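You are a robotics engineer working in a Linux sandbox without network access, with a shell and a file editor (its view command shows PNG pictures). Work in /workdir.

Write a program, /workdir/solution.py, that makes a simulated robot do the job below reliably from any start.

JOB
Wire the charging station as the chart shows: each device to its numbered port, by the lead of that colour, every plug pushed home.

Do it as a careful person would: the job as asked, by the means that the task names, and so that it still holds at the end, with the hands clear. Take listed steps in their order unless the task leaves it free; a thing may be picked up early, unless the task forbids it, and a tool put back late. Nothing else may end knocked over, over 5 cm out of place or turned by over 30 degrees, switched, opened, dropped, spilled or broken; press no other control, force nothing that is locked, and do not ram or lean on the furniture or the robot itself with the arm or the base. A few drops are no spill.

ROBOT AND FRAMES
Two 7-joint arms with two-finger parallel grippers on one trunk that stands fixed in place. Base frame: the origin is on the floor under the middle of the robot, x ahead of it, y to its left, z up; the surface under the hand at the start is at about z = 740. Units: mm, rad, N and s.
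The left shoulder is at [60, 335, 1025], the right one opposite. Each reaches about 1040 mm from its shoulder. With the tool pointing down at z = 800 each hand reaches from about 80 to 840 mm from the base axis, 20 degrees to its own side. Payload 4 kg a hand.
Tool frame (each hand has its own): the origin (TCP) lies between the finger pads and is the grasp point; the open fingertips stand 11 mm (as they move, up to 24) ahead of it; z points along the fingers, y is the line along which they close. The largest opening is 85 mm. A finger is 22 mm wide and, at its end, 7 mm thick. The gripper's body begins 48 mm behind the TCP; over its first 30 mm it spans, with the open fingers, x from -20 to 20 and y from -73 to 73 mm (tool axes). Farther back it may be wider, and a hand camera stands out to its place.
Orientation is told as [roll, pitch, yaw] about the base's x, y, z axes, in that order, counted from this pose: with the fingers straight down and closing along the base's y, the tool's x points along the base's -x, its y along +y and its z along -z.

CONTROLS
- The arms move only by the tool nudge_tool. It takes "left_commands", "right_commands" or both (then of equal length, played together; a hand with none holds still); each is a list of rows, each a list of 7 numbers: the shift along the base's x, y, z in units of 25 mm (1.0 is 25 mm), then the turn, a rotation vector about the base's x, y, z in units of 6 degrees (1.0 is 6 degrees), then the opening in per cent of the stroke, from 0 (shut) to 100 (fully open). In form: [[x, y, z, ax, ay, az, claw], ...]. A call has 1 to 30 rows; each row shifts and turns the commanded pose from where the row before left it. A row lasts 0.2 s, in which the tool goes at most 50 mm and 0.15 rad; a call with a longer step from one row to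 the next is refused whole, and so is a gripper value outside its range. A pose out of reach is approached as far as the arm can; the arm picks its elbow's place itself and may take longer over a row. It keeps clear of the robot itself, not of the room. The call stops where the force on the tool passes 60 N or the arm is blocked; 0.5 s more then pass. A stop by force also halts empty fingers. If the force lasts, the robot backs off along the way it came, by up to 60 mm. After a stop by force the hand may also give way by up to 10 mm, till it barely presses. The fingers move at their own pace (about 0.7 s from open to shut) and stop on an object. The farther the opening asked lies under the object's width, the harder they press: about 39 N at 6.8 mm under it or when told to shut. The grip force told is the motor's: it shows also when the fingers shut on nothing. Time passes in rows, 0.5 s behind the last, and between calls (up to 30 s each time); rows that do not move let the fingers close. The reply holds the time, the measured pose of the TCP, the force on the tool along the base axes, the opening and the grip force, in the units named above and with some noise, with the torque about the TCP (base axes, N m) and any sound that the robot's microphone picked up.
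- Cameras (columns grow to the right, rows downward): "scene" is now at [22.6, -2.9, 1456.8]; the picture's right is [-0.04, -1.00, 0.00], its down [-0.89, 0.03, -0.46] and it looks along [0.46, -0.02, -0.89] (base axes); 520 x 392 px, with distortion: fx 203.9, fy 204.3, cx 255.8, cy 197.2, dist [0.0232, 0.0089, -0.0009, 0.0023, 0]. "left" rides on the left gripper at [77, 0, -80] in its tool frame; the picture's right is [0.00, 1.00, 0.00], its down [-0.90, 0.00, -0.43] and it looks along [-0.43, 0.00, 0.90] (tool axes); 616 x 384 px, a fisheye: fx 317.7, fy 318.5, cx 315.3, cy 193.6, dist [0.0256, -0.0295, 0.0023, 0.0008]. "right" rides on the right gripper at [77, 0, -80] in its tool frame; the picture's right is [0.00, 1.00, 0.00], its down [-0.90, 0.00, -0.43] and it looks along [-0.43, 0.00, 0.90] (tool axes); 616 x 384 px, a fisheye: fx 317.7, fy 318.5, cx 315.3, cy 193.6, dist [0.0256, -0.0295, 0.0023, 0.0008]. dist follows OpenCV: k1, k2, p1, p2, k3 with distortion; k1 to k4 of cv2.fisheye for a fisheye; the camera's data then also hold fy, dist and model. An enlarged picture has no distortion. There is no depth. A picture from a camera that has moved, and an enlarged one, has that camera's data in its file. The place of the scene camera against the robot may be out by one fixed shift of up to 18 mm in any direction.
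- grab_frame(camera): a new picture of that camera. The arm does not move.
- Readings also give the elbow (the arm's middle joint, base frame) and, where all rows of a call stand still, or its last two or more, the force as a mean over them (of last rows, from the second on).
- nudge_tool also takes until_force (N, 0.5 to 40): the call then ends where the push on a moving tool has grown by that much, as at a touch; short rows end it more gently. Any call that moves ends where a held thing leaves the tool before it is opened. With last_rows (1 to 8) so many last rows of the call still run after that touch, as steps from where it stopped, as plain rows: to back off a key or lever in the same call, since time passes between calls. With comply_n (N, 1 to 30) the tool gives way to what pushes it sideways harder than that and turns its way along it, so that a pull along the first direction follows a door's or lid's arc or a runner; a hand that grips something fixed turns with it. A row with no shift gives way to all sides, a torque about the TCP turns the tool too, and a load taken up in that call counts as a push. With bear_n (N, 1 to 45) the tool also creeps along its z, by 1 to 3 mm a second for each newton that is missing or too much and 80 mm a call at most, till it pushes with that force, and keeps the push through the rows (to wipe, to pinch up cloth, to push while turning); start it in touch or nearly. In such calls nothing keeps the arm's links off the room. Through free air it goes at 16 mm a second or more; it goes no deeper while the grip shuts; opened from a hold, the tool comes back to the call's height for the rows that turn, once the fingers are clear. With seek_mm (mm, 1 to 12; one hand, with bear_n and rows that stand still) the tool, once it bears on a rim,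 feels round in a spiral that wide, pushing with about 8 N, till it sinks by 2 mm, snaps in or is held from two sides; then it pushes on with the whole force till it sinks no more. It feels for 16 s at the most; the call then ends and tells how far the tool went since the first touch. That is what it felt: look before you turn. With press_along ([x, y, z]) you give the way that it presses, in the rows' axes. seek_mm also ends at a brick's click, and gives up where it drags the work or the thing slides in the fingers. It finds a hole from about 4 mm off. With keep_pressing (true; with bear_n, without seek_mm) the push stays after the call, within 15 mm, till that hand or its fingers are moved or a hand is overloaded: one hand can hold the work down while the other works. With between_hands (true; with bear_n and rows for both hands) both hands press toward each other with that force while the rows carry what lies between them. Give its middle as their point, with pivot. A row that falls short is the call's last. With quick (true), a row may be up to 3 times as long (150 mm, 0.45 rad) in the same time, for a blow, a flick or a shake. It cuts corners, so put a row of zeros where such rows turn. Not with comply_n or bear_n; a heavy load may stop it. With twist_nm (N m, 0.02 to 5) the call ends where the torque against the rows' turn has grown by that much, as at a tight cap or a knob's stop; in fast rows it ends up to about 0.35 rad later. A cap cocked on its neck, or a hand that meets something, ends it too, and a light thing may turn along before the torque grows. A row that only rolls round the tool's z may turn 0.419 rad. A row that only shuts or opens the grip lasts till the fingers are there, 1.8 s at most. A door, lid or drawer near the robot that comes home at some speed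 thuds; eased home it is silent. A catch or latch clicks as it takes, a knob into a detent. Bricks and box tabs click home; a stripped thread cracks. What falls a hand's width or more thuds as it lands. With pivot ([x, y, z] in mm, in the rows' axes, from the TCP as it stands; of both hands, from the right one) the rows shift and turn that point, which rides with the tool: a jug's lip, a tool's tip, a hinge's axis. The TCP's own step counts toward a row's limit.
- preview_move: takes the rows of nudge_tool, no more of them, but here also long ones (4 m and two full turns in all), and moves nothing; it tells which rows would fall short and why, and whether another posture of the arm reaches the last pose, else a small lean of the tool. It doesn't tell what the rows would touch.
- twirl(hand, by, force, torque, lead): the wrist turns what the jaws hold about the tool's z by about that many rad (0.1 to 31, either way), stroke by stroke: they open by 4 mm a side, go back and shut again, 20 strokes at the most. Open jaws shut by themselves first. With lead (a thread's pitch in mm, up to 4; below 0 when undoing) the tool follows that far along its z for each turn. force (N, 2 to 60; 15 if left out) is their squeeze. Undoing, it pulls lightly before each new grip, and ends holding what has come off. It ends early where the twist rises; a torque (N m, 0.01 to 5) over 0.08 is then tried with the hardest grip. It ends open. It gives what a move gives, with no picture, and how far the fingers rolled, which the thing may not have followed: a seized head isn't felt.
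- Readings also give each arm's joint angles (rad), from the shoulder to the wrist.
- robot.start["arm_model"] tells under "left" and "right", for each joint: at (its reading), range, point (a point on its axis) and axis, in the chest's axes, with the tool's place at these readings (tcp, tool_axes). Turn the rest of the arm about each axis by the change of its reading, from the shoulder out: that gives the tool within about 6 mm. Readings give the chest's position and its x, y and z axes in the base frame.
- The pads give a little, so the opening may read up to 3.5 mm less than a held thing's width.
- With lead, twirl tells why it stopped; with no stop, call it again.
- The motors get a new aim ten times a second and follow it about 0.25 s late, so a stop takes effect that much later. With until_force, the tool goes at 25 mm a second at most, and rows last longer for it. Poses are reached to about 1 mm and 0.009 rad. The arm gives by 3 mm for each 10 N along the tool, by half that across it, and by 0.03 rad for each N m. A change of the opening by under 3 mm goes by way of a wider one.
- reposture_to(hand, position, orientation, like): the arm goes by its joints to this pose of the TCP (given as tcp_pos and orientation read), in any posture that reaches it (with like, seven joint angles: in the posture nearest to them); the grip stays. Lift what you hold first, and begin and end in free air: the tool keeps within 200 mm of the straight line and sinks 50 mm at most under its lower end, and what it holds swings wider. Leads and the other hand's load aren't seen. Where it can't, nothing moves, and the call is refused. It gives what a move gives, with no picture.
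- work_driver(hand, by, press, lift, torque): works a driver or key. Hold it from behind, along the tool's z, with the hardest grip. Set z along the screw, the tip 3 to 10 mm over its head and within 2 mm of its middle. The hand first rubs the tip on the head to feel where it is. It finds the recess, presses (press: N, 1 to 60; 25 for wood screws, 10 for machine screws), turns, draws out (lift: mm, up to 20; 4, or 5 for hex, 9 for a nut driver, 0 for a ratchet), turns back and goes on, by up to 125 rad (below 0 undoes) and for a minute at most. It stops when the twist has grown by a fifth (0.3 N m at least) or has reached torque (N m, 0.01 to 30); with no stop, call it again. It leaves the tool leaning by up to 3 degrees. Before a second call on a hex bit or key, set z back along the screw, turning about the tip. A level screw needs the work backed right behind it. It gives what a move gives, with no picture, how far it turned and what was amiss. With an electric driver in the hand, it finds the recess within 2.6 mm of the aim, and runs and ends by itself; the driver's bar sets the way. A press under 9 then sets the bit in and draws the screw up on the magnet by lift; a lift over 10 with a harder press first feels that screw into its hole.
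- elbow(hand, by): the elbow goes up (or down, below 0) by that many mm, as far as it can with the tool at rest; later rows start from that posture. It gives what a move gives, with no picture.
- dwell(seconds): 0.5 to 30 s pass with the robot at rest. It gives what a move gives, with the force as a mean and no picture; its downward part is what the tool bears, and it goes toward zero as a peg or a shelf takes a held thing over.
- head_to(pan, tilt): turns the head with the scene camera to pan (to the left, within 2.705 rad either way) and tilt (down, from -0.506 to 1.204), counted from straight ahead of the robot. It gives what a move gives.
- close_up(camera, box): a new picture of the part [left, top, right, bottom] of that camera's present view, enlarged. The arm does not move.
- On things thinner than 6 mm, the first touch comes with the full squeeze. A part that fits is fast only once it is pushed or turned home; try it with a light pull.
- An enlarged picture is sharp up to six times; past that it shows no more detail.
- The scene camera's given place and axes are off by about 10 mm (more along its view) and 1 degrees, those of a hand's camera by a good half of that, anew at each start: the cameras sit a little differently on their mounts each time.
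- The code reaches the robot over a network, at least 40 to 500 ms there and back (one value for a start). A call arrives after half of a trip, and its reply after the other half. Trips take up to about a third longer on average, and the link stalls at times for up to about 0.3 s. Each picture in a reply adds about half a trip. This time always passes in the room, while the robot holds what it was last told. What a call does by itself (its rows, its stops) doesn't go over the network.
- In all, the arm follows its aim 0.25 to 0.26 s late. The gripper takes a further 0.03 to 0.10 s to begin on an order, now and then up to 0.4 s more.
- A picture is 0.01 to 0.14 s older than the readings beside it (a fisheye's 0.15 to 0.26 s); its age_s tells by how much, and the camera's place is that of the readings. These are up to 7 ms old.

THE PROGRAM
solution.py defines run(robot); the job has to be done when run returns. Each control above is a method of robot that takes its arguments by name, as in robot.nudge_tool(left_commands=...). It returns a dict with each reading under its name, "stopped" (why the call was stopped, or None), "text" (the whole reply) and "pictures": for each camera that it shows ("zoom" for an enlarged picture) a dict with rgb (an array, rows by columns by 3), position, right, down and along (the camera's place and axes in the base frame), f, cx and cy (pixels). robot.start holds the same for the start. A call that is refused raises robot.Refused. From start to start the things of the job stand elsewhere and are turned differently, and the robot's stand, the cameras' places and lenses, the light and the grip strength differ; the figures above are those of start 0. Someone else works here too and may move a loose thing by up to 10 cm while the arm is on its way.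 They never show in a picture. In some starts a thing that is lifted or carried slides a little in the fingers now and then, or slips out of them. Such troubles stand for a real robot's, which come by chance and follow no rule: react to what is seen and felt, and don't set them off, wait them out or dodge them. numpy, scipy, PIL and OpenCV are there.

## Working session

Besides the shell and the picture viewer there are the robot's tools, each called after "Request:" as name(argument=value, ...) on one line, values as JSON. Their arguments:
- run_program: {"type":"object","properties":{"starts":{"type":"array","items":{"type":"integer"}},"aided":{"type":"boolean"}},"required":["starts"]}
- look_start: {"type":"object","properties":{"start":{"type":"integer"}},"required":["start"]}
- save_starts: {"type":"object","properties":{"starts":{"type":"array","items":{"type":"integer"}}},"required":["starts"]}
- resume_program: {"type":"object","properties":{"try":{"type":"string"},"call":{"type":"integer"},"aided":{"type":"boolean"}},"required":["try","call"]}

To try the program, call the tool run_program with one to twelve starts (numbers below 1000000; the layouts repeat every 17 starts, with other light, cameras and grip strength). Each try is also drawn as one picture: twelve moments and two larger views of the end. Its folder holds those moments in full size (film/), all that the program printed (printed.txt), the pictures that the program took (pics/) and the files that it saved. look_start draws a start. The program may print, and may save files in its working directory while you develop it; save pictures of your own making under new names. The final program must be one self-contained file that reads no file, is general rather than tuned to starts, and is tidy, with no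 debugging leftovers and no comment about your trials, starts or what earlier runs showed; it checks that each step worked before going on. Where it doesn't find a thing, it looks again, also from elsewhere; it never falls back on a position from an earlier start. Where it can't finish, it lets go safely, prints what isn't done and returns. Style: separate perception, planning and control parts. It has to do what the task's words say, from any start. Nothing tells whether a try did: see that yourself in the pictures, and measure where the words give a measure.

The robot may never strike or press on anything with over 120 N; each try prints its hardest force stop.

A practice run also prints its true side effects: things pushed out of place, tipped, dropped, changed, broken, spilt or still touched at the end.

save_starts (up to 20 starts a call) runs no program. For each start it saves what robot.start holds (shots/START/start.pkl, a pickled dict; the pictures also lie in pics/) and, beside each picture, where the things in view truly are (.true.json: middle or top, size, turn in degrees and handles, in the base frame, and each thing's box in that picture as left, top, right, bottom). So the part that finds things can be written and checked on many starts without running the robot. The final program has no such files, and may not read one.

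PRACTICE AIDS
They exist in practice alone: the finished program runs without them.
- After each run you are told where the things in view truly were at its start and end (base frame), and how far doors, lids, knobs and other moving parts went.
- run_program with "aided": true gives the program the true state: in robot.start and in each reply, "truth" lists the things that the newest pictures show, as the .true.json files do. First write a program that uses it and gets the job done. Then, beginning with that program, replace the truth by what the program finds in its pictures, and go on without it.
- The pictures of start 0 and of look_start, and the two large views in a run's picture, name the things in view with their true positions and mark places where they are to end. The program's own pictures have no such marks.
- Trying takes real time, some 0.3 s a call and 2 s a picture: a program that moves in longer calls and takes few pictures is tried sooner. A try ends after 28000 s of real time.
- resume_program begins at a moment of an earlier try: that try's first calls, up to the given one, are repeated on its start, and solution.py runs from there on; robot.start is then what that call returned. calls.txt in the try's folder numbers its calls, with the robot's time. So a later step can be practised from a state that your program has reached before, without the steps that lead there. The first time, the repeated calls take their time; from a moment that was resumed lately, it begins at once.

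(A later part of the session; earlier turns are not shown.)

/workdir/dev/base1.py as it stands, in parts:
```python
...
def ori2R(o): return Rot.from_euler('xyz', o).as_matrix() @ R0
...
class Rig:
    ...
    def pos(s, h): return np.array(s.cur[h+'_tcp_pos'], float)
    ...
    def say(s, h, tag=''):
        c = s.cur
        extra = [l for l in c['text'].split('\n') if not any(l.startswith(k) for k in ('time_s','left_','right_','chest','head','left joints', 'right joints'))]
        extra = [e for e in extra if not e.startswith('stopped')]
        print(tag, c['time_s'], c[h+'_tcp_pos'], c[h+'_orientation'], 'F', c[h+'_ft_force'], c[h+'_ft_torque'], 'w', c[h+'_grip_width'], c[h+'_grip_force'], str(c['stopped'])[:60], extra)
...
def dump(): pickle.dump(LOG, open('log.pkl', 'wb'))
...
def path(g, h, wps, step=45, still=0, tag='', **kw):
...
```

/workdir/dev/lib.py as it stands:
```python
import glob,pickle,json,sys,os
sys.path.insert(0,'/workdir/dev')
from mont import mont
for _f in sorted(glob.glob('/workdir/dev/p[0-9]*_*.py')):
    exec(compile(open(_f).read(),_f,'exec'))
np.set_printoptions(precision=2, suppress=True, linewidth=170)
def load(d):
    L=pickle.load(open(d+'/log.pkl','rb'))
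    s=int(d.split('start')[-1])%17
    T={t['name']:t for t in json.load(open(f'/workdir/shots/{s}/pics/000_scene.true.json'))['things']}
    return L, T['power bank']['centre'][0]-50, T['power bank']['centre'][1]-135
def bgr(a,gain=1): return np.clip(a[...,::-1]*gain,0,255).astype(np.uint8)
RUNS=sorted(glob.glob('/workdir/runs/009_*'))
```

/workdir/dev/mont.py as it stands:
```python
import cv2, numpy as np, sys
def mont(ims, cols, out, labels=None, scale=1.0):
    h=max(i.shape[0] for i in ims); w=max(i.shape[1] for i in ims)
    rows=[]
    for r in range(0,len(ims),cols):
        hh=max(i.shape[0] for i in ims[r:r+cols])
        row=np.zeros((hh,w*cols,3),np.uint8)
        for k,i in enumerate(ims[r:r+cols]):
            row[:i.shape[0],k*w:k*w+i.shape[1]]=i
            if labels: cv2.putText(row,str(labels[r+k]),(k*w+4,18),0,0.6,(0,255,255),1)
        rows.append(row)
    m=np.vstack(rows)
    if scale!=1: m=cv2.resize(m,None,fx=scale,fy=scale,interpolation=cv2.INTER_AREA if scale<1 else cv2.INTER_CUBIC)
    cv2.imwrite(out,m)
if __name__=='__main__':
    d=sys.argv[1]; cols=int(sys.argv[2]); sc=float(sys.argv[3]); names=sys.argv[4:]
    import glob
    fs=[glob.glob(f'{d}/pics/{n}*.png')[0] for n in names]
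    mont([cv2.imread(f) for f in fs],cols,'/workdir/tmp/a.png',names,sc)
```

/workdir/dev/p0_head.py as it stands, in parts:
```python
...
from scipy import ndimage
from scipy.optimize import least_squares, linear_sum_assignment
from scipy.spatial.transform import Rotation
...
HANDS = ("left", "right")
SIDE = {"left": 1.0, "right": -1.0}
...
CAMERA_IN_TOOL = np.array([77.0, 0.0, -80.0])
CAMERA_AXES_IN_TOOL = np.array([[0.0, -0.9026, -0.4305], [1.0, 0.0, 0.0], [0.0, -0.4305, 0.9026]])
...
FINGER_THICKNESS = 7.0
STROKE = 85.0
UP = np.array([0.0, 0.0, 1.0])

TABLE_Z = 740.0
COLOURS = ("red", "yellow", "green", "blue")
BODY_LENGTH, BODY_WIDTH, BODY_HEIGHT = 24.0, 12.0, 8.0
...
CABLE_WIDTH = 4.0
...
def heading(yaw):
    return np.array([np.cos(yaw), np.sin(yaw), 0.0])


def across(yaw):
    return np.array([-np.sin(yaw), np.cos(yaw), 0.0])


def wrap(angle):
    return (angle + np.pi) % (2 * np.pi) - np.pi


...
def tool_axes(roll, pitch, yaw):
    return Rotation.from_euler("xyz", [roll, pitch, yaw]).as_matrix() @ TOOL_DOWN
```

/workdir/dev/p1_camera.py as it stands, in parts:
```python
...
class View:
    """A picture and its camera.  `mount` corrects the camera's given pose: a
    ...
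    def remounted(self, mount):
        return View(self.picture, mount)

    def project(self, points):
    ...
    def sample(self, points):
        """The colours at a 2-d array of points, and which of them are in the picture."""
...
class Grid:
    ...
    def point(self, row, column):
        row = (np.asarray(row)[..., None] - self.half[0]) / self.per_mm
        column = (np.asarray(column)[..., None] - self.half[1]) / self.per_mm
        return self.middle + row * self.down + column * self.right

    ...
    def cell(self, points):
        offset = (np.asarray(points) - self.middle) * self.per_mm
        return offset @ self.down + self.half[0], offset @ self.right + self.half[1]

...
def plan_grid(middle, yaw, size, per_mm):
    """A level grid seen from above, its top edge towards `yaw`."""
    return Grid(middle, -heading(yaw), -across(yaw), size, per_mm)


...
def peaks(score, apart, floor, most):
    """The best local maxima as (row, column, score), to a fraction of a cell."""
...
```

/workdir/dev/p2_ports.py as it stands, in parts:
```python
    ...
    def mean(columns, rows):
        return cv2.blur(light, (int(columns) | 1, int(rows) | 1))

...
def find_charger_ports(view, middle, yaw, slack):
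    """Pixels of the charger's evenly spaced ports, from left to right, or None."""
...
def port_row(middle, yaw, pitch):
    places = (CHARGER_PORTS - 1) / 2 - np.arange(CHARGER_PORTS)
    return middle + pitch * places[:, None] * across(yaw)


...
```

View /workdir/tmp/a.png

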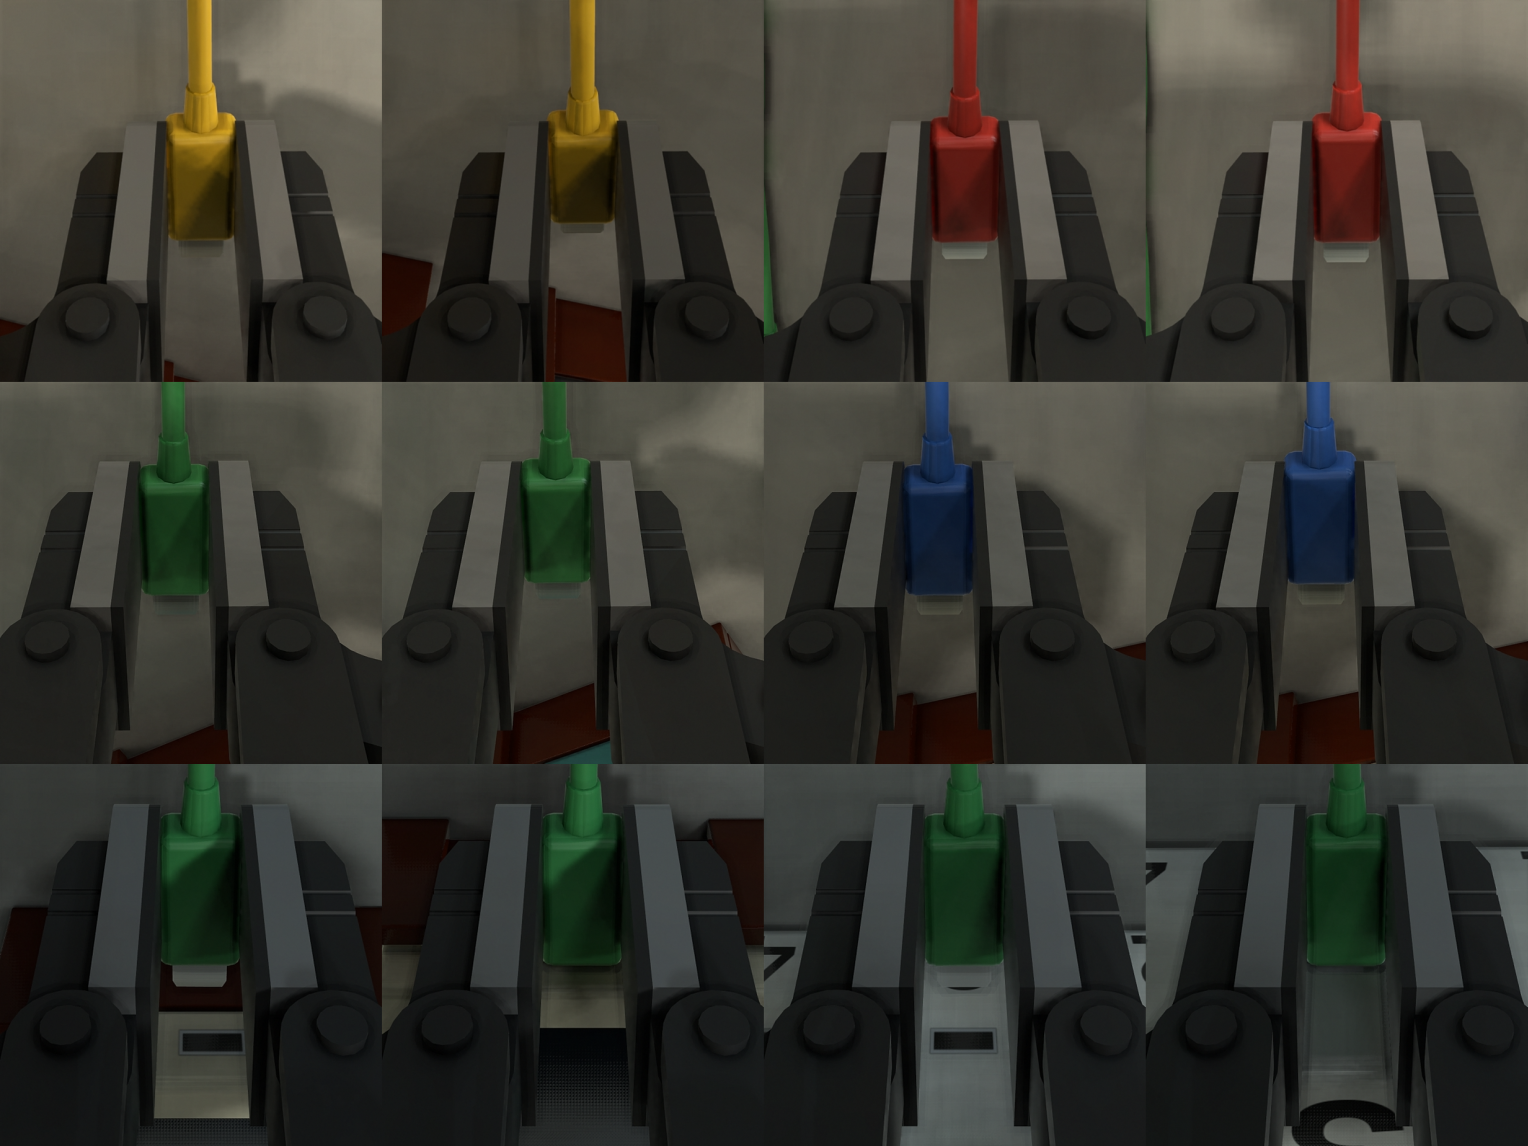

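```bash
cd /workdir && head -24 runs/008_start7/calls.txt | cut -c1-150; sed -n '/^def run/,$p' dev/exp_naive.py | head -70; head -14 runs/008_start7/printed.txt | cut -c1-200
```

```text
1 3.5 s nudge_tool
2 5.3 s nudge_tool
3 6.4 s head_to
4 6.5 s grab_frame
5 6.6 s close_up
6 9.3 s nudge_tool
7 9.4 s close_up
8 10.8 s nudge_tool
9 13.0 s nudge_tool
10 14.8 s nudge_tool
11 18.1 s nudge_tool
12 18.2 s close_up
13 21.1 s nudge_tool
14 22.3 s nudge_tool
15 22.3 s close_up
16 23.6 s nudge_tool
17 26.0 s nudge_tool
18 26.0 s close_up
19 28.8 s nudge_tool
20 28.9 s close_up
21 30.2 s nudge_tool
22 32.4 s nudge_tool
23 34.2 s nudge_tool
24 37.4 s nudge_tool
def run(robot):
    g = Rig(robot); g.yaw={'left':0,'right':0}
    T = {t['name']: t for t in robot.start['truth']}
    xf = T['power bank']['centre'][0]-50; y0 = T['power bank']['centre'][1]-135
    park = {'left':[300,450,960],'right':[300,-450,960]}
    for h in park: path(g,h,[(park[h],0,28,45)],tag='park')
    g.cur = robot.head_to(pan=float(np.arctan2(y0,xf-100)), tilt=float(np.arctan2(715,xf-130)))
    sc = g.shot('scene'); f=sc['f']; cx,cy=sc['cx'],sc['cy']
    def look(tag):
        g.shot('scene',[cx-0.5*f,cy-0.36*f,cx+0.5*f,cy+0.39*f],tag=tag)
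        return [t for t in g.cur['truth'] if 'plug' in t['name']]
    jobs=[('green',-235),('green',-17),('yellow',-51),('yellow',-135),('red',235),('red',17),('blue',51),('blue',135)]
    try:
      for col,v in jobs:
        pl=[t for t in look(col) if t['name']==col+' plug' and not (t['centre'][2]>760 and t['centre'][0]>xf-20)]
        print('##',col,v,[(t['centre'],t['yaw'],t['tilt']) for t in pl])
        if not pl: continue
        t=min(pl,key=lambda t:abs(t['centre'][1]-(y0+v)))
        c=np.array(t['centre']); port=np.array([xf,y0+v,768.])
        yaw=wrap(np.radians(t['yaw']+90))
        def cost(h):
            sh=np.array([60,335 if h=='left' else -335]); s=1 if h=='left' else -1
            return max(np.linalg.norm(c[:2]-sh),np.linalg.norm(port[:2]-sh)-10)+(200 if s*yaw<-1.2 else 0)
        h=min(park,key=cost); print('hand',h,cost(h))
        ax=np.array([np.cos(yaw),np.sin(yaw),0]); p=c-4*ax
        path(g,h,[([p[0],p[1],830],yaw,28,45)],still=1,tag='above')
        g.shot(h,[165,60,465,360],tag='above')
        path(g,h,[([p[0],p[1],775],yaw,28,25)],tag='low')
        path(g,h,[([p[0],p[1],758],yaw,28,2)],tag='touch',until_force=3)
        q=g.pos(h); q[2]+=1.5
        path(g,h,[(q,yaw,28,5),(q,yaw,0,5)],still=2,tag='shut')
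        off=g.pos(h)[2]-c[2]
        pre=np.array([xf-23-12,port[1],768+off])
        path(g,h,[(q+[0,0,70],yaw,0,20),(pre+[-40,0,50],0,0,25),(pre+[-10,0,0],0,0,20),(pre,0,0,10)],still=1,tag='carry')
        g.shot(h,[255,225,375,345],tag='front')
        e=pre-g.pos(h); e[0]=0
        path(g,h,[(pre+e+[8,0,0],0,0,8),(pre+e+[33,0,0],0,0,4)],still=2,tag='push')
        path(g,h,[(g.pos(h)+[-0.8,0,0],0,0,10)],still=1,tag='relax')
        g.shot(h,[255,225,375,345],tag='home')
        path(g,h,[(g.cmd[h][0],0,26,10)],still=1,tag='open')
        path(g,h,[(g.cmd[h][0]+[0,0,60],0,26,30),(park[h],0,28,45)],tag='park')
      print(look('end'))
    finally: dump()
park 3.5 [300.0, 450.0, 957.7] [-0.005, -0.002, 0.0] F [0.6, -0.3, -0.5] [0.02, 0.03, 0.02] w 24.4 0.1 None []
park 5.3 [296.0, -448.5, 960.3] [0.0, -0.005, 0.0] F [-0.7, -0.5, -0.8] [0.04, -0.06, 0.0] w 23.8 0.1 None []
## green -235 [([427.0, -86.0, 744.0], -117.0, 90), ([402.0, -136.0, 744.0], -117.0, 90)]
hand right 429.31765272977594
above 9.3 [397.8, -133.4, 829.2] [-0.002, 0.0, -0.473] F [0.9, -1.2, 0.9] [0.02, 0.01, -0.01] w 23.8 0.1 None []
low 10.8 [396.9, -134.0, 774.1] [-0.002, 0.002, -0.471] F [0.0, -0.4, 0.1] [0.0, 0.01, 0.0] w 23.8 0.0 None []
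touch 13.0 [398.1, -133.9, 764.1] [-0.002, 0.0, -0.471] F [-0.7, -0.5, 0.9] [0.0, -0.01, 0.01] w 23.8 0.1 stopped in row 8 (right hand): the force on the tool changed []
shut 14.8 [398.3, -133.9, 765.0] [-0.002, 0.0, -0.471] F [0.6, 0.5, 0.0] [-0.03, 0.02, -0.01] w 12.7 42.7 None []
carry 18.1 [455.0, -247.1, 788.2] [0.002, -0.002, 0.0] F [0.3, -0.6, -0.6] [0.0, -0.01, 0.02] w 12.7 42.6 None []
push 21.1 [475.2, -244.5, 789.3] [-0.003, 0.026, 0.004] F [-23.5, -2.2, 7.8] [-0.04, 0.32, -0.07] w 12.7 42.9 None ['heard: snap']
relax 22.3 [474.6, -244.5, 788.8] [0.002, -0.002, 0.0] F [-1.4, 0.7, -0.8] [-0.01, 0.04, 0.02] w 12.7 42.8 None []
open 23.6 [474.7, -244.5, 790.1] [0.002, -0.002, 0.0] F [0.5, 0.3, -0.3] [0.02, 0.03, 0.03] w 22.2 0.1 None []
park 26.0 [300.6, -451.6, 962.1] [0.005, -0.007, 0.0] F [-0.7, -0.4, -0.2] [0.02, 0.02, 0.0] w 24.3 0.0 None []
## green -17 [([435.0, -94.0, 744.0], -63.0, 90)]
```

```bash
cd /workdir && cat dev/base1.py > solution.py && cat >> solution.py <<'E'
def run(robot):
    g = Rig(robot); g.yaw={'left':0,'right':0}; h='right'; g.claw[h]=0
    pre=np.array([455.0,-245.0,789.0])
    for dy,dz in ((2.8,0),(0,2.5),(-2,-2.3),(3.2,2.5)):
        p=pre+[0,dy,dz]
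        path(g,h,[(p,0,0,8)],still=1,tag=f'## {dy} {dz}')
        path(g,h,[(p+[8,0,0],0,0,8),(p+[20,0,0],0,0,1.5)],tag='touch',until_force=3)
        g.cur=robot.nudge_tool(right_commands=[[0,0,0,0,0,0,0]]*3,bear_n=16,seek_mm=5,press_along=[1,0,0]); g.say(h,'seek'); print('   ',g.cur['stopped'])
        g.cmd[h]=[g.pos(h),ori2R([0,0,0])]
        path(g,h,[(g.pos(h)+[-22,0,0],0,0,4)],tag='out')
E
```

```text
(no output)
```

Request:
resume_program(try="008_start7", call=11, aided=true)

```text
start 7: the program ran to its end; ended at 100 s after 16 calls; force stops 0; side effects: ch green lead b is still touched; picture: runs/010_start7/film.png
truly, at the start (base frame, mm): red lead middle [310.0, 57.0, 742.0]; red plug middle [427.0, 86.0, 744.0], turned -89.0 degrees; red plug middle [428.0, 30.0, 744.0], turned -89.0 degrees; blue lead middle [258.0, -240.0, 742.0]; blue plug middle [347.0, -160.0, 744.0], turned -62.0 degrees; blue plug middle [374.0, -209.0, 744.0], turned -62.0 degrees; yellow lead middle [293.0, 259.0, 742.0]; yellow plug middle [411.0, 235.0, 744.0], turned -115.0 degrees; yellow plug middle [388.0, 185.0, 744.0], turned -115.0 degrees; green lead middle [311.0, -58.0, 742.0]; green plug middle [427.0, -86.0, 744.0], turned -117.0 degrees; green plug middle [402.0, -136.0, 744.0], turned -117.0 degrees; pocket router middle [539.0, -245.0, 768.0], turned -90.0 degrees; travel speaker middle [533.0, -145.0, 775.0], turned -90.0 degrees; power bank middle [540.0, 125.0, 768.0], turned -90.0 degrees; loan phone middle [562.0, 225.0, 768.0], turned -90.0 degrees
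truly, at the end (base frame, mm): red lead middle [310.0, 57.0, 742.0]; red plug middle [427.0, 86.0, 744.0], turned -89.0 degrees; red plug middle [428.0, 30.0, 744.0], turned -89.0 degrees; blue lead middle [263.0, -242.0, 742.0]; blue plug middle [365.0, -179.0, 744.0], turned -69.0 degrees; blue plug middle [374.0, -209.0, 744.0], turned -62.0 degrees; yellow lead middle [293.0, 259.0, 742.0]; yellow plug middle [411.0, 235.0, 744.0], turned -115.0 degrees; yellow plug middle [388.0, 185.0, 744.0], turned -115.0 degrees; green lead middle [386.0, -217.0, 753.0]; green plug middle [436.0, -90.0, 744.0], turned -48.0 degrees; green plug middle [530.0, -250.0, 774.0], turned -90.0 degrees; pocket router middle [609.0, -252.0, 770.0], turned -91.0 degrees; travel speaker middle [533.0, -145.0, 775.0], turned -90.0 degrees; cover frame middle [280.0, 410.0, 747.0], turned -92.0 degrees; wide rocker middle [332.0, 518.0, 744.0], turned -93.0 degrees
02, -0.02, 0.03] w 12.4 42.2 None []
touch 21.1 [468.1, -241.3, 789.2] [-0.004, 0.002, 0.0] F [-0.3, -0.2, -0.4] [0.0, 0.04, -0.02] w 12.4 42.5 stopped in row 7 (right hand): the force on the tool changed []
seek 38.3 [468.7, -239.3, 790.7] [-0.075, 0.015, -0.003] F [-8.1, -3.4, -1.2] [-0.06, 0.19, -0.1] w 12.4 42.3 None ['the right tool went since the first touch: [0.3, 1.9, 1.8]']
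    None
out 40.0 [451.0, -237.1, 792.7] [-0.066, 0.0, -0.004] F [-0.7, -1.0, -0.6] [0.03, -0.06, 0.0] w 12.4 42.8 None []
## 0 2.5 41.2 [459.8, -242.5, 794.4] [-0.066, -0.001, -0.004] F [-0.5, -0.3, 0.3] [-0.02, -0.02, 0.02] w 12.4 42.8 None []
touch 42.8 [468.2, -243.1, 793.0] [-0.066, 0.0, -0.004] F [-0.8, -0.7, -1.0] [0.04, 0.04, -0.03] w 12.4 43.2 stopped in row 4 (right hand): the force on the tool changed []
seek 49.9 [476.0, -242.8, 789.8] [-0.082, 0.063, -0.004] F [-0.2, 0.2, -1.0] [0.02, 0.02, -0.02] w 12.4 42.5 stopped in row 3 (right hand): it sank and bears again, or i ['the right tool went since the first touch: [7.4, 0.2, -3.6]', 'heard: snap']
    stopped in row 3 (right hand): it sank and bears again, or is held from two sides; the commanded pose is now the measured one
out 51.6 [453.5, -243.1, 789.4] [-0.082, 0.063, -0.005] F [0.5, 0.3, -0.1] [0.01, -0.01, -0.02] w 12.4 42.8 None ['heard: pop']
## -2 -2.3 52.6 [455.0, -247.0, 785.8] [-0.082, 0.063, -0.005] F [0.0, 0.1, 0.9] [-0.01, 0.02, 0.01] w 12.4 42.6 None []
touch 55.0 [469.5, -245.7, 786.2] [-0.082, 0.063, -0.004] F [-0.6, -0.2, -0.5] [-0.01, -0.01, 0.03] w 12.4 42.8 stopped in row 8 (right hand): the force on the tool changed []
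seek 72.1 [470.1, -240.3, 788.0] [-0.051, 0.075, -0.003] F [-8.2, -2.9, -0.5] [-0.1, 0.2, -0.05] w 12.4 42.5 None ['the right tool went since the first touch: [0.4, 5.7, 1.1]']
    None
out 73.9 [452.3, -237.7, 790.3] [-0.045, 0.061, 0.002] F [-0.8, 0.4, 0.1] [0.03, 0.0, -0.03] w 12.4 42.5 None []
## 3.2 2.5 74.9 [459.4, -239.5, 793.6] [-0.045, 0.061, 0.002] F [0.1, 0.4, 0.6] [0.0, -0.01, 0.01] w 12.4 42.9 None []
touch 76.7 [469.5, -240.0, 793.5] [-0.045, 0.061, 0.002] F [-0.6, 1.1, -0.2] [0.01, 0.02, -0.03] w 12.4 42.8 stopped in row 6 (right hand): the force on the tool changed []
seek 97.9 [549.7, -248.0, 795.6] [-0.113, 0.072, -0.003] F [0.1, 0.8, 0.1] [0.05, 0.0, -0.01] w 12.4 42.6 None ['the right tool went since the first touch: [80.1, -7.8, 1.9]']
    None
out 99.7 [527.8, -248.0, 795.2] [-0.104, 0.07, -0.003] F [-0.2, 0.1, 1.0] [0.01, -0.01, -0.01] w 12.4 42.8 None []
```

```bash
cd /workdir && cat > dev/p3_leads.py <<'E'

# ----------------------------------------------------------------------------
# Perception: plugs and cables on the table
# ----------------------------------------------------------------------------

TINTS = {"red": (0.68, -0.32, -0.36), "yellow": (0.40, 0.15, -0.55),
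         "green": (-0.24, 0.36, -0.12), "blue": (-0.39, -0.12, 0.51)}


def tint_maps(colours, grey):
    """For each lead's colour, how fully (0 to 1) each pixel has it."""
    balanced = colours / grey
    level = balanced.mean(axis=-1, keepdims=True)
    chroma = (balanced - level) / (level + 0.06)
    tints = np.array([TINTS[colour] for colour in COLOURS])
    lengths = np.linalg.norm(tints, axis=1)
    along = chroma @ (tints / lengths[:, None]).T
    alike = along.max(axis=-1) > 0.85 * np.linalg.norm(chroma, axis=-1)
    nearest = along.argmax(axis=-1)
    return {colour: np.clip(along[..., k] / (0.8 * lengths[k]), 0, 1) * (alike & (nearest == k))
            for k, colour in enumerate(COLOURS)}


def disc(diameter):
    size = int(round(diameter)) | 1
    return cv2.getStructuringElement(cv2.MORPH_ELLIPSE, (size, size))


def patch(along, aside, step=1.0):
    """Points that fill a rectangle, given by its two ranges, in a thing's own axes."""
    ranges = [np.linspace(a, b, max(int(round((b - a) / step)), 1) + 1) for a, b in (along, aside)]
    return np.stack(np.meshgrid(*ranges), axis=-1).reshape(-1, 2)


def place(points, centre, yaw):
    return centre + points[:, :1] * heading(yaw) + points[:, 1:] * across(yaw)


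@dataclass
class Plug:
    colour: str
    centre: np.ndarray
    yaw: float
    score: float

    @property
    def tail(self):
        return self.centre - (BODY_LENGTH / 2 + 3) * heading(self.yaw)


class TableMap:
    """The table from above: where each colour lies, and what else stands on it."""

    BODY = patch((-11, 11), (-5, 5))
    RIM = np.vstack([patch((-11, 11), (7, 9)), patch((-11, 11), (-9, -7)), patch((13, 17), (-6, 6)),
                     patch((-16, -13), (4, 7)), patch((-16, -13), (-7, -4))])
    TAIL = patch((-20, -13), (-1, 1))

    def __init__(self, grid, views):
        self.grid = grid
        points = grid.points()
        total, weight = np.zeros(points.shape), np.zeros(grid.shape)
        for view in views:
            colours, inside = view.sample(points)
            share = cv2.distanceTransform(np.pad(inside, 1).astype(np.uint8), cv2.DIST_L2, 3)[1:-1, 1:-1] ** 4
            total += colours / table_grey(colours[inside]) * share[..., None]
            weight += share
        self.seen = weight > 0
        self.colours = np.where(self.seen[..., None], total / np.maximum(weight, 1e-9)[..., None], 1.0)
        self.tints = tint_maps(self.colours, 1.0)
        for colour, tint in self.tints.items():
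            bulky = cv2.morphologyEx((tint > 0.4).astype(np.uint8), cv2.MORPH_OPEN, disc(30 * grid.per_mm))
            self.tints[colour] = tint * (cv2.dilate(bulky, disc(40 * grid.per_mm)) == 0)

    def points_of(self, colour):
        return self.grid.point(*np.nonzero(self.tints[colour] > 0.4))

    def plugs(self, colour):
        """The plugs of a colour, best first.  Other leads may lie across them."""
        own = self.tints[colour]
        others = sum(self.tints.values()) - own
        filled = cv2.GaussianBlur(own, (0, 0), 4.0 * self.grid.per_mm)

        def fit(pose):
            centre = np.array([pose[0], pose[1], self.grid.middle[2]])
            body, rim, tail = (place(part, centre, pose[2]) for part in (self.BODY, self.RIM, self.TAIL))
            read = self.grid.read
            return (read(own, body).mean() + 0.4 * read(others, body).mean() - read(own, rim).mean()
                    + 0.15 * (read(own, tail).mean() - 1))

        found = []
        for row, column, _ in peaks(filled, int(13 * self.grid.per_mm), 0.5, 8):
            seed = self.grid.point(row, column)
            poses = [(*(seed + shift * heading(yaw))[:2], yaw)
                     for yaw in np.arange(0, 2 * np.pi, np.pi / 12) for shift in (-5, 0, 5)]
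            poses.sort(key=fit, reverse=True)
            turned = next(pose for pose in poses if np.cos(pose[2] - poses[0][2]) < 0)
            pose = max((climb(fit, start, (1.5, 1.5, 0.1)) for start in (poses[0], turned)), key=fit)
            found.append(Plug(colour, np.array([pose[0], pose[1], TABLE_Z + BODY_HEIGHT / 2]),
                              wrap(pose[2]), fit(pose)))
        kept = []
        for plug in sorted(found, key=lambda plug: -plug.score):
            if plug.score > 0.5 and all(np.linalg.norm(plug.centre - other.centre) > 10 for other in kept):
                kept.append(plug)
        return kept


def table_grey(colours):
    """The colour of the table: the commonest of the brighter greys."""
    colours = colours.reshape(-1, 3)[::7]
    level = colours.mean(axis=1)
    return np.median(colours[level > 0.7 * np.percentile(level, 70)], axis=0)


def climb(score, start, steps):
    simplex = np.vstack([start, np.array(start) + np.diag(steps)])
    return minimize(lambda x: -score(x), start, method="Nelder-Mead",
                    options={"initial_simplex": simplex, "xatol": 0.01, "fatol": 1e-4}).x
E
sed -i 's/from scipy.optimize import least_squares, linear_sum_assignment/from scipy.optimize import least_squares, linear_sum_assignment, minimize\nfrom scipy.sparse import csgraph\nfrom scipy.spatial import cKDTree/' dev/p0_head.py
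cat >> dev/lib.py <<'E'
def draw(tm, plugs=(), pts=()):
    im=bgr(tm.colours*110).copy(); g=tm.grid
    for p in plugs:
        q=place(np.array([[-12,-6],[12,-6],[19,0],[12,6],[-12,6.]]),p.centre,p.yaw); r,c=g.cell(q)
        cv2.polylines(im,[np.int32(np.c_[c,r]*16)],True,(255,255,255),1,cv2.LINE_AA,4)
        cv2.putText(im,f'{p.score:.2f}',(int(c[2])+6,int(r[2])),0,0.35,(255,255,0),1)
    for P,col in pts:
        r,c=g.cell(np.atleast_2d(P))
        for a,b in zip(r,c): cv2.circle(im,(int(round(b)),int(round(a))),1 if len(r)>3 else 4,col,-1)
    return im
E
cat > dev/t_plug.py <<'E'
exec(open('/workdir/dev/lib.py').read())
import time
ims=[]
for d in RUNS:
    L,xf,y0=load(d); t=time.time()
    tm=TableMap(plan_grid([xf-195,y0,745],0,(390,800),1.0),[View(L[3]['pic']),View(L[4]['pic'])])
    P=[p for c in COLOURS for p in tm.plugs(c)]
    T=[t_ for e in L[:5] for t_ in e['read']['truth'] if 'plug' in t_['name']]
    E=[]
    for p in P:
        q=min([t_ for t_ in T if t_['name']==p.colour+' plug'],key=lambda t_:np.linalg.norm(t_['centre']-p.centre))
        E.append([*(p.centre-q['centre'])[:2],np.degrees(wrap(p.yaw-np.radians(q['yaw']+90))),p.score])
    E=np.array(E); print(d[-7:],len(P),E.mean(0),E.std(0),E[:,3].min().round(2),round(time.time()-t,1))
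    ims.append(draw(tm,P))
mont(ims[1:2]+ims[4:7],2,'tmp/a.png')
E
python3 dev/t_plug.py
```

```text
start11 8 [ 5.73  0.92 -0.27  0.72] [3.54 3.68 0.87 0.09] 0.56 1.3
start14 8 [ 7.7  -3.75  0.64  0.72] [0.81 2.56 1.5  0.06] 0.61 1.4
start16 9 [-7.42 -6.49  4.44  0.66] [57.69 27.25 12.27  0.05] 0.54 0.9
_start2 8 [30.37 10.06  2.63  0.73] [1.   2.36 3.6  0.04] 0.65 0.8
start22 10 [-28.16  13.88   0.95   0.66] [67.88 36.03 77.75  0.04] 0.61 0.8
_start3 9 [ 3.5  -1.66 10.52  0.75] [18.94 14.29 30.3   0.08] 0.61 0.9
_start4 9 [12.29  3.53  0.51  0.73] [21.69  8.44  1.49  0.08] 0.51 0.8
_start6 7 [33.02 10.09  0.61  0.68] [2.08 5.91 2.05 0.08] 0.57 0.9
```

View /workdir/tmp/a.png

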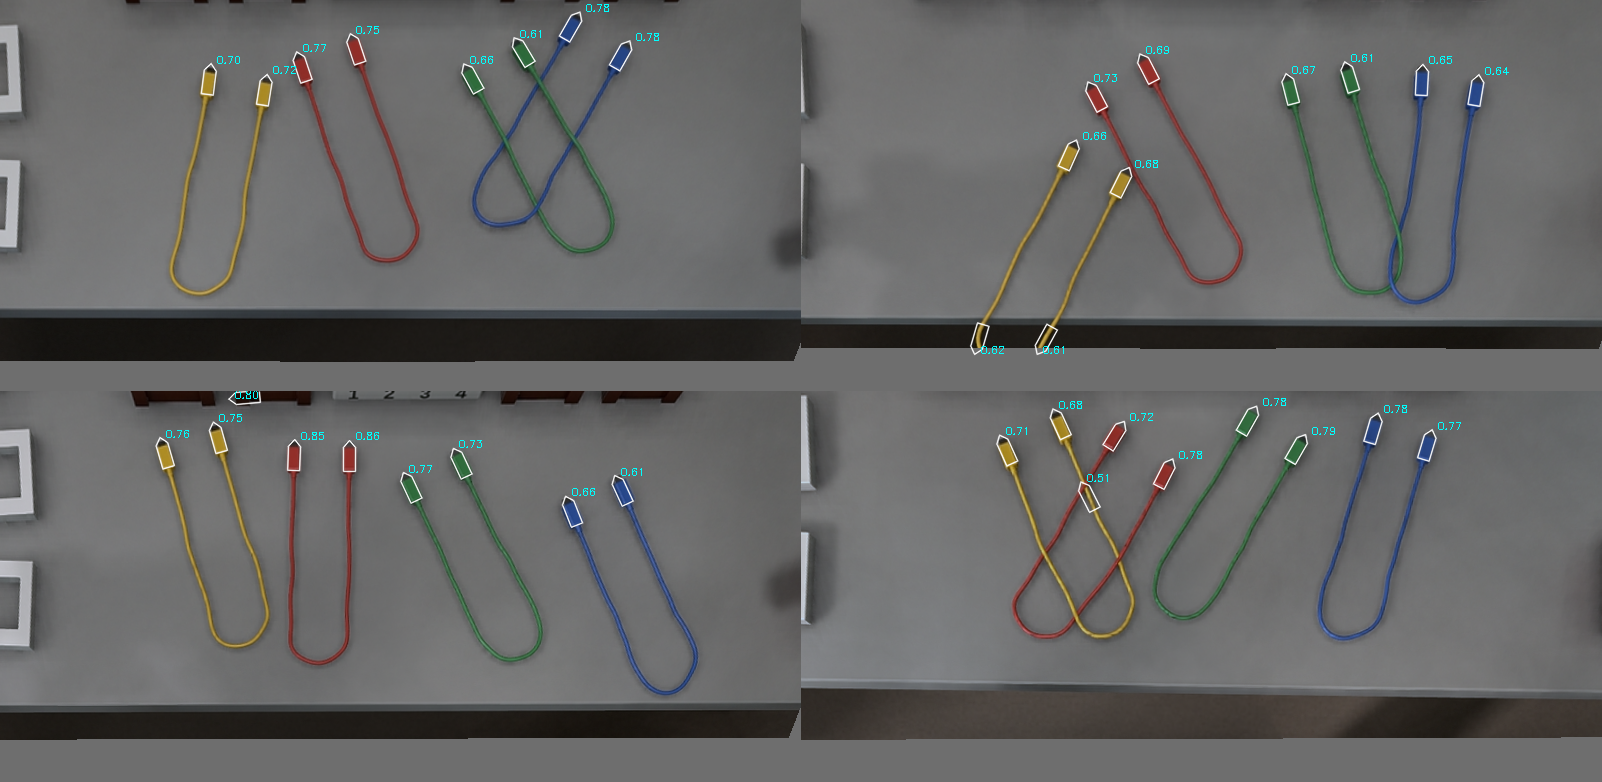

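```bash
cd /workdir && python3 - <<'E'
s=open('dev/p3_leads.py').read()
s=s.replace('''def tint_maps(colours, grey):
    """For each lead's colour, how fully (0 to 1) each pixel has it."""
    balanced = colours / grey
    level = balanced.mean(axis=-1, keepdims=True)
    chroma = (balanced - level) / (level + 0.06)''','''def tint_maps(balanced, shade):
    """For each lead's colour, how fully (0 to 1) each pixel has it.  The table's
    grey is 1 in `balanced`; shadow is made up for down to the level `shade`."""
    level = balanced.mean(axis=-1, keepdims=True)
    chroma = (balanced - level) / np.maximum(level, shade)''')
s=s.replace("tint_maps(self.colours, 1.0)","tint_maps(self.colours, 0.7)").replace("(0.8 * lengths[k])","(0.9 * lengths[k])")
open('dev/p3_leads.py','w').write(s)
E
cat >> dev/p2_ports.py <<'E'


def fit_mount(sightings):
    """The small correction of a camera's pose that explains (view, pixels, points) triples."""
    def cost(mount):
        misses = [(view.remounted(mount).project(points) - pixels).ravel() / 0.3
                  for view, pixels, points in sightings]
        return np.concatenate([*misses, mount[:3] / 0.015, mount[3:] / 10.0])

    return least_squares(cost, np.zeros(6), x_scale=[0.01, 0.01, 0.01, 1, 1, 1]).x
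E
cat > dev/t_plug.py <<'E'
exec(open('/workdir/dev/lib.py').read())
import time
ims=[]; SM={}
for d in RUNS:
    L,xf,y0=load(d); t=time.time()
    mid=np.array([xf,y0,768.]); S=[]; st=[]
    for i in (2,3,4):
        v=View(L[i]['pic']); px=find_charger_ports(v,mid,0,60); st.append(px is not None)
        if px is not None: S.append((v,px,port_row(mid,0,36)))
    m=fit_mount(S) if S else np.zeros(6); SM[d]=m
    tm=TableMap(plan_grid([xf-200,y0,746],0,(380,800),1.0),[View(L[3]['pic'],m),View(L[4]['pic'],m)])
    P=[p for c in COLOURS for p in tm.plugs(c)]
    T=[t_ for e in L[:5] for t_ in e['read']['truth'] if 'plug' in t_['name']]
    E=[]
    for p in P:
        q=min([t_ for t_ in T if t_['name']==p.colour+' plug'],key=lambda t_:np.linalg.norm(t_['centre']-p.centre))
        E.append([*(p.centre-q['centre'])[:2],np.degrees(wrap(p.yaw-np.radians(q['yaw']+90))),p.score])
    E=np.array(E); print(d[-7:],st,len(P),E.mean(0),E.std(0),E[:,3].min().round(2),round(time.time()-t,1))
    ims.append(draw(tm,P))
pickle.dump(SM,open('tmp/smounts.pkl','wb'))
mont(ims[1:2]+ims[4:7],2,'tmp/a.png')
E
python3 dev/t_plug.py
```

```text
start11 [True, True, True] 8 [ 0.86 -0.18 -0.02  0.79] [0.35 0.36 1.44 0.07] 0.65 2.4
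start14 [True, True, True] 8 [ 1.98 -0.07  0.13  0.78] [0.48 0.54 0.52 0.04] 0.7 1.6
start16 [True, True, True] 8 [ 1.09  0.81 -0.5   0.77] [0.59 0.24 1.02 0.02] 0.74 1.8
_start2 [True, True, True] 8 [ 1.39 -0.11  0.54  0.77] [0.75 0.43 1.27 0.04] 0.7 1.5
start22 [True, True, True] 9 [-18.33   9.25 -19.38   0.76] [53.05 25.79 53.94  0.09] 0.5 1.7
_start3 [True, True, True] 8 [ 1.35  0.19 -0.91  0.76] [0.37 0.35 0.65 0.07] 0.64 2.6
_start4 [True, True, True] 8 [ 1.02 -0.09  0.16  0.79] [0.63 0.42 0.57 0.04] 0.71 3.4
_start6 [True, True, True] 8 [ 1.35  0.04 -0.67  0.76] [0.71 0.51 0.8  0.08] 0.63 3.2
```

```bash
cd /workdir && sed -i 's/plug.score > 0.5 and/plug.score > 0.55 and/' dev/p3_leads.py && cat >> dev/p3_leads.py <<'E'


class Cable:
    """The points of one colour, with the ways along them.  A way may jump the
    gap where another lead lies across."""

    def __init__(self, table, colour):
        cells = np.unique(np.round(table.points_of(colour) / 2), axis=0) * 2
        cells[:, 2] = TABLE_Z + CABLE_WIDTH / 2
        self.points = cells
        self.tree = cKDTree(cells)
        self.steps = self.tree.sparse_distance_matrix(self.tree, 22.0, output_type="coo_matrix")
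        self.steps.data = self.steps.data * np.where(self.steps.data > 5.0, 4.0, 1.0)

    def line(self, start, end=None):
        """The cable's middle line from one point to another, or as far as it
        goes, with a point every 4 mm."""
        if len(self.points) == 0:
            return np.zeros((0, 3))
        cost, before = csgraph.dijkstra(self.steps, indices=self.tree.query(start)[1], return_predecessors=True)
        last = None if end is None else self.tree.query(end)[1]
        if last is None or np.isinf(cost[last]):
            last = np.argmax(np.where(np.isinf(cost), -1, cost))
        chain = [last]
        while before[chain[-1]] >= 0:
            chain.append(before[chain[-1]])
        line = np.array([self.points[near].mean(axis=0)
                         for near in self.tree.query_ball_point(self.points[chain[::-1]], 5.0)])
        return ndimage.gaussian_filter1d(resample(line, 4.0), 1.0, axis=0, mode="nearest")


def resample(line, step):
    run = np.concatenate([[0], np.cumsum(np.linalg.norm(np.diff(line, axis=0), axis=1))])
    at = np.arange(0, run[-1] + 1e-6, step)
    return np.column_stack([np.interp(at, run, line[:, k]) for k in range(3)])
E
cat > dev/p7_arm.py <<'E'

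# ----------------------------------------------------------------------------
# Control: the robot and its arms
# ----------------------------------------------------------------------------

class Trouble(Exception):
    """A step did not work; the program looks again and plans anew."""


def pose(position, yaw=0.0, pitch=0.0, roll=0.0):
    return np.array([*position, roll, pitch, yaw], float)


def shifted(base, shift):
    return base + np.array([*shift, 0.0, 0.0, 0.0])


class Rig:
    """The robot with its latest readings."""

    def __init__(self, robot):
        self.robot = robot
        self.readings = dict(robot.start)
        self.sounds = []
        self.arms = {name: Arm(self, name) for name in HANDS}
        self.scene_mount = np.zeros(6)

    def call(self, control, **arguments):
        try:
            reply = getattr(self.robot, control)(**arguments)
        except self.robot.Refused as refusal:
            raise Trouble(f"{control} was refused: {refusal}") from refusal
        self.readings.update(reply)
        self.sounds += [line for line in reply["text"].splitlines() if line.startswith("heard")]
        return reply

    def heard(self, sound):
        return any(sound in line for line in self.sounds)

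    def enlarge(self, camera, whole, points, mount):
        """A close-up of the part of the view `whole` that holds the points."""
        pixels = whole.project(points)
        size = np.array(whole.picture["rgb"].shape[1::-1])
        low = np.clip(pixels.min(axis=0), 0, size - 40)
        high = np.clip(pixels.max(axis=0), low + 40, size)
        reply = self.call("close_up", camera=camera, box=[int(round(edge)) for edge in (*low, *high)])
        return View(reply["pictures"]["zoom"], mount)


class Arm:
    """One arm.  Poses are [x, y, z, roll, pitch, yaw]; the yaw is not wrapped,
    so that the wrist turns the way on which it has room."""

    def __init__(self, rig, name):
        self.rig, self.name, self.side = rig, name, SIDE[name]
        self.mount = np.zeros(6)
        self.aim = pose((0, 0, 0), self.side * WRIST_MIDDLE)
        self.aim = self.measured
        self.claw = self.width / STROKE * 100

    def reading(self, key):
        return np.array(self.rig.readings[f"{self.name}_{key}"], float)

    @property
    def measured(self):
        now = np.concatenate([self.reading("tcp_pos"), self.reading("orientation")])
        now[5] = self.aim[5] + wrap(now[5] - self.aim[5])
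        return now

    @property
    def width(self):
        return float(self.reading("grip_width"))

    def wrist_yaw(self, yaw):
        return self.side * WRIST_MIDDLE + wrap(yaw - self.side * WRIST_MIDDLE)

    def rows(self, waypoints, step, turn):
        rows, start = [], self.aim
        for goal in waypoints:
            count = int(np.ceil(max(np.linalg.norm(goal[:3] - start[:3]) / step,
                                    np.linalg.norm(goal[3:] - start[3:]) / turn, 1)))
            way = np.linspace(start, goal, count + 1)
            for before, after in zip(way, way[1:]):
                rotation = Rotation.from_matrix(tool_axes(*after[3:]) @ tool_axes(*before[3:]).T)
                rows.append([*((after[:3] - before[:3]) / 25), *(np.degrees(rotation.as_rotvec()) / 6),
                             np.clip(self.claw, 0, 100)])
            start = goal
        return [[float(value) for value in row] for row in rows]

    def move(self, *waypoints, step=40.0, settle=0, **options):
        """Goes through the waypoints; returns why it was stopped, or None."""
        rows = self.rows([*waypoints, *[waypoints[-1]] * settle], step, 0.13)
        for first in range(0, len(rows), 30):
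            reply = self.rig.call("nudge_tool", **{f"{self.name}_commands": rows[first:first + 30]}, **options)
            if reply["stopped"] or "out of reach" in reply["text"]:
                self.aim = self.measured
                return reply["stopped"] or "out of reach"
        self.aim = waypoints[-1]
        return None

    def go(self, *waypoints, **options):
        """A move that has to arrive."""
        stopped = self.move(*waypoints, **options)
        if stopped:
            raise Trouble(f"the {self.name} arm did not arrive: {stopped}")

    def set_opening(self, millimetres):
        self.claw = millimetres / STROKE * 100
        self.move(self.aim, settle=2)

    def preview(self, *waypoints):
        rows = self.rows(waypoints, 200.0, 0.8)
        return self.rig.robot.preview_move(**{f"{self.name}_commands": rows})["text"]

    def camera(self):
        """The hand camera's whole view from where the arm stands, without a picture."""
        now = self.measured
        axes = tool_axes(*now[3:])
        right, down, along = (axes @ CAMERA_AXES_IN_TOOL).T
        picture = dict(self.rig.robot.start["pictures"][self.name], position=now[:3] + axes @ CAMERA_IN_TOOL,
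                       right=right, down=down, along=along)
        return View(picture, self.mount)

    def look(self, points):
        return self.rig.enlarge(self.name, self.camera(), points, self.mount)
E
python3 - <<'E'
s=open('/workdir/dev/p0_head.py').read()
s=s.replace("STROKE = 85.0\n","STROKE = 85.0\nWRIST_MIDDLE = np.radians(100)\n")
open('/workdir/dev/p0_head.py','w').write(s)
E
cat > dev/build.sh <<'E'
#!/bin/bash
# build.sh [extra files]: concatenates the parts (and extras) into solution.py
cd /workdir
python3 - "$@" <<'P'
import sys,glob
parts=[open(f).read().strip('\n') for f in sorted(glob.glob('dev/p[0-9]*_*.py'))+sys.argv[1:]]
open('solution.py','w').write('\n\n\n'.join(parts)+'\n')
P
python3 -m py_compile solution.py && wc -l solution.py
E
chmod +x dev/build.sh
cat > dev/x_move.py <<'E'
import pickle
LOG=[]; TXT=[]
np.set_printoptions(precision=2, suppress=True, linewidth=160)
def run(robot):
    rig=Rig(robot)
    T = {t['name']: t for t in robot.start['truth']}
    xf = T['power bank']['centre'][0]-50; y0 = T['power bank']['centre'][1]-135
    mid=np.array([xf,y0,768.])
    def say(a,*t): TXT.append(f"{t} {rig.readings['time_s']} {a.measured} w{a.width} F{a.reading('ft_force')} J{a.reading('joint angles')} {rig.sounds}"); rig.sounds.clear()
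    try:
        for a in rig.arms.values():
            s=a.side
            like=[-1.744, 0.393, -1.6, 2.117, 0.445, 1.079, 3.058]
            a.claw=28; a.go(pose((300,s*450,1000))); say(a,'park0')
            a.go(pose((250,s*620,1000),s*0.6)); say(a,'park')
        rig.call('head_to',pan=0.0,tilt=1.0)
        whole=View(rig.call('grab_frame',camera='scene')['pictures']['scene'])
        v=rig.enlarge('scene',whole,place(patch((-90,90),(-160,160),400),mid,0),np.zeros(6))
        m=fit_mount([(v,find_charger_ports(v,mid,0,60),port_row(mid,0,36))]); whole=whole.remounted(m)
        def survey(tag):
            vs=[rig.enlarge('scene',whole,place(patch((-400,20),sorted((-s*30,s*420)),500),np.array([xf,y0,745]),0),m) for s in (1,-1)]
            LOG.append(dict(tag=tag,pics=[v.picture for v in vs],m=m,truth=rig.readings.get('truth')))
            return TableMap(plan_grid([xf-205,y0,746],0,(390,820),1.0),vs)
        for col,h in (('blue','right'),('yellow','left')):
            a=rig.arms[h]; s=a.side
            tm=survey(col); P=tm.plugs(col)[:2]
            line=Cable(tm,col).line(P[0].tail,P[1].tail); k=len(line)//2
            d=line[k+2]-line[k-2]; psi=np.arctan2(d[1],d[0])+np.pi/2
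            if heading(psi)@(P[0].centre-line[k])<0: psi+=np.pi
            yaw=a.wrist_yaw(psi+s*np.pi/2); p=line[k]
            TXT.append(f'len {len(line)*4} {p} {psi}')
            a.go(pose([p[0],p[1],860],yaw),pose([p[0],p[1],778],yaw)); say(a,'low')
            st=a.move(pose([p[0],p[1],750],yaw),step=2,until_force=3); say(a,'touch',st)
            if st: a.go(shifted(a.aim,(0,0,1.0)))
            a.set_opening(0); say(a,'shut')
            H=200; end=np.array([xf-290,y0-s*315,770.]); y1=s*np.pi/2
            for pitch in (0,0.15,0.3,0.45):
                tx=a.preview(pose([xf-190,p[1],1010],y1),pose(end+[220,0,240],y1,pitch),pose(end,y1,pitch)); TXT.append(f'{pitch} {tx}')
            pitch=0.3
            up=p+heading(psi)*130
            st=a.move(pose([*(p+heading(psi)*30)[:2],880],yaw),pose([*up[:2],970],yaw),pose([*up[:2],1010],yaw),step=20); say(a,'up',st)
            st=a.move(pose([xf-170,end[1],1010],y1,pitch),pose(end+[210,0,240],y1,pitch),step=25,settle=5); say(a,'over',st)
            LOG.append(dict(tag='hang',pics=[rig.call('grab_frame',camera='scene')['pictures']['scene']]))
            arc=[pose(end+[210,0,0]*np.array(1-np.sin(t))+[0,0,H*np.cos(t)],y1,pitch) for t in np.linspace(0,np.pi/2,7)]
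            st=a.move(*arc,step=20); say(a,'laid',st)
            a.set_opening(24); a.move(shifted(a.aim,(0,0,120)),pose((300,s*300,1000),s*0.6),pose((250,s*620,1000),s*0.6)); say(a,'parked')
        survey('end')
    finally:
        pickle.dump(LOG,open('log.pkl','wb')); open('log.txt','w').write('\n'.join(TXT))
E
dev/build.sh dev/x_move.py
```

```text
606 solution.py
```

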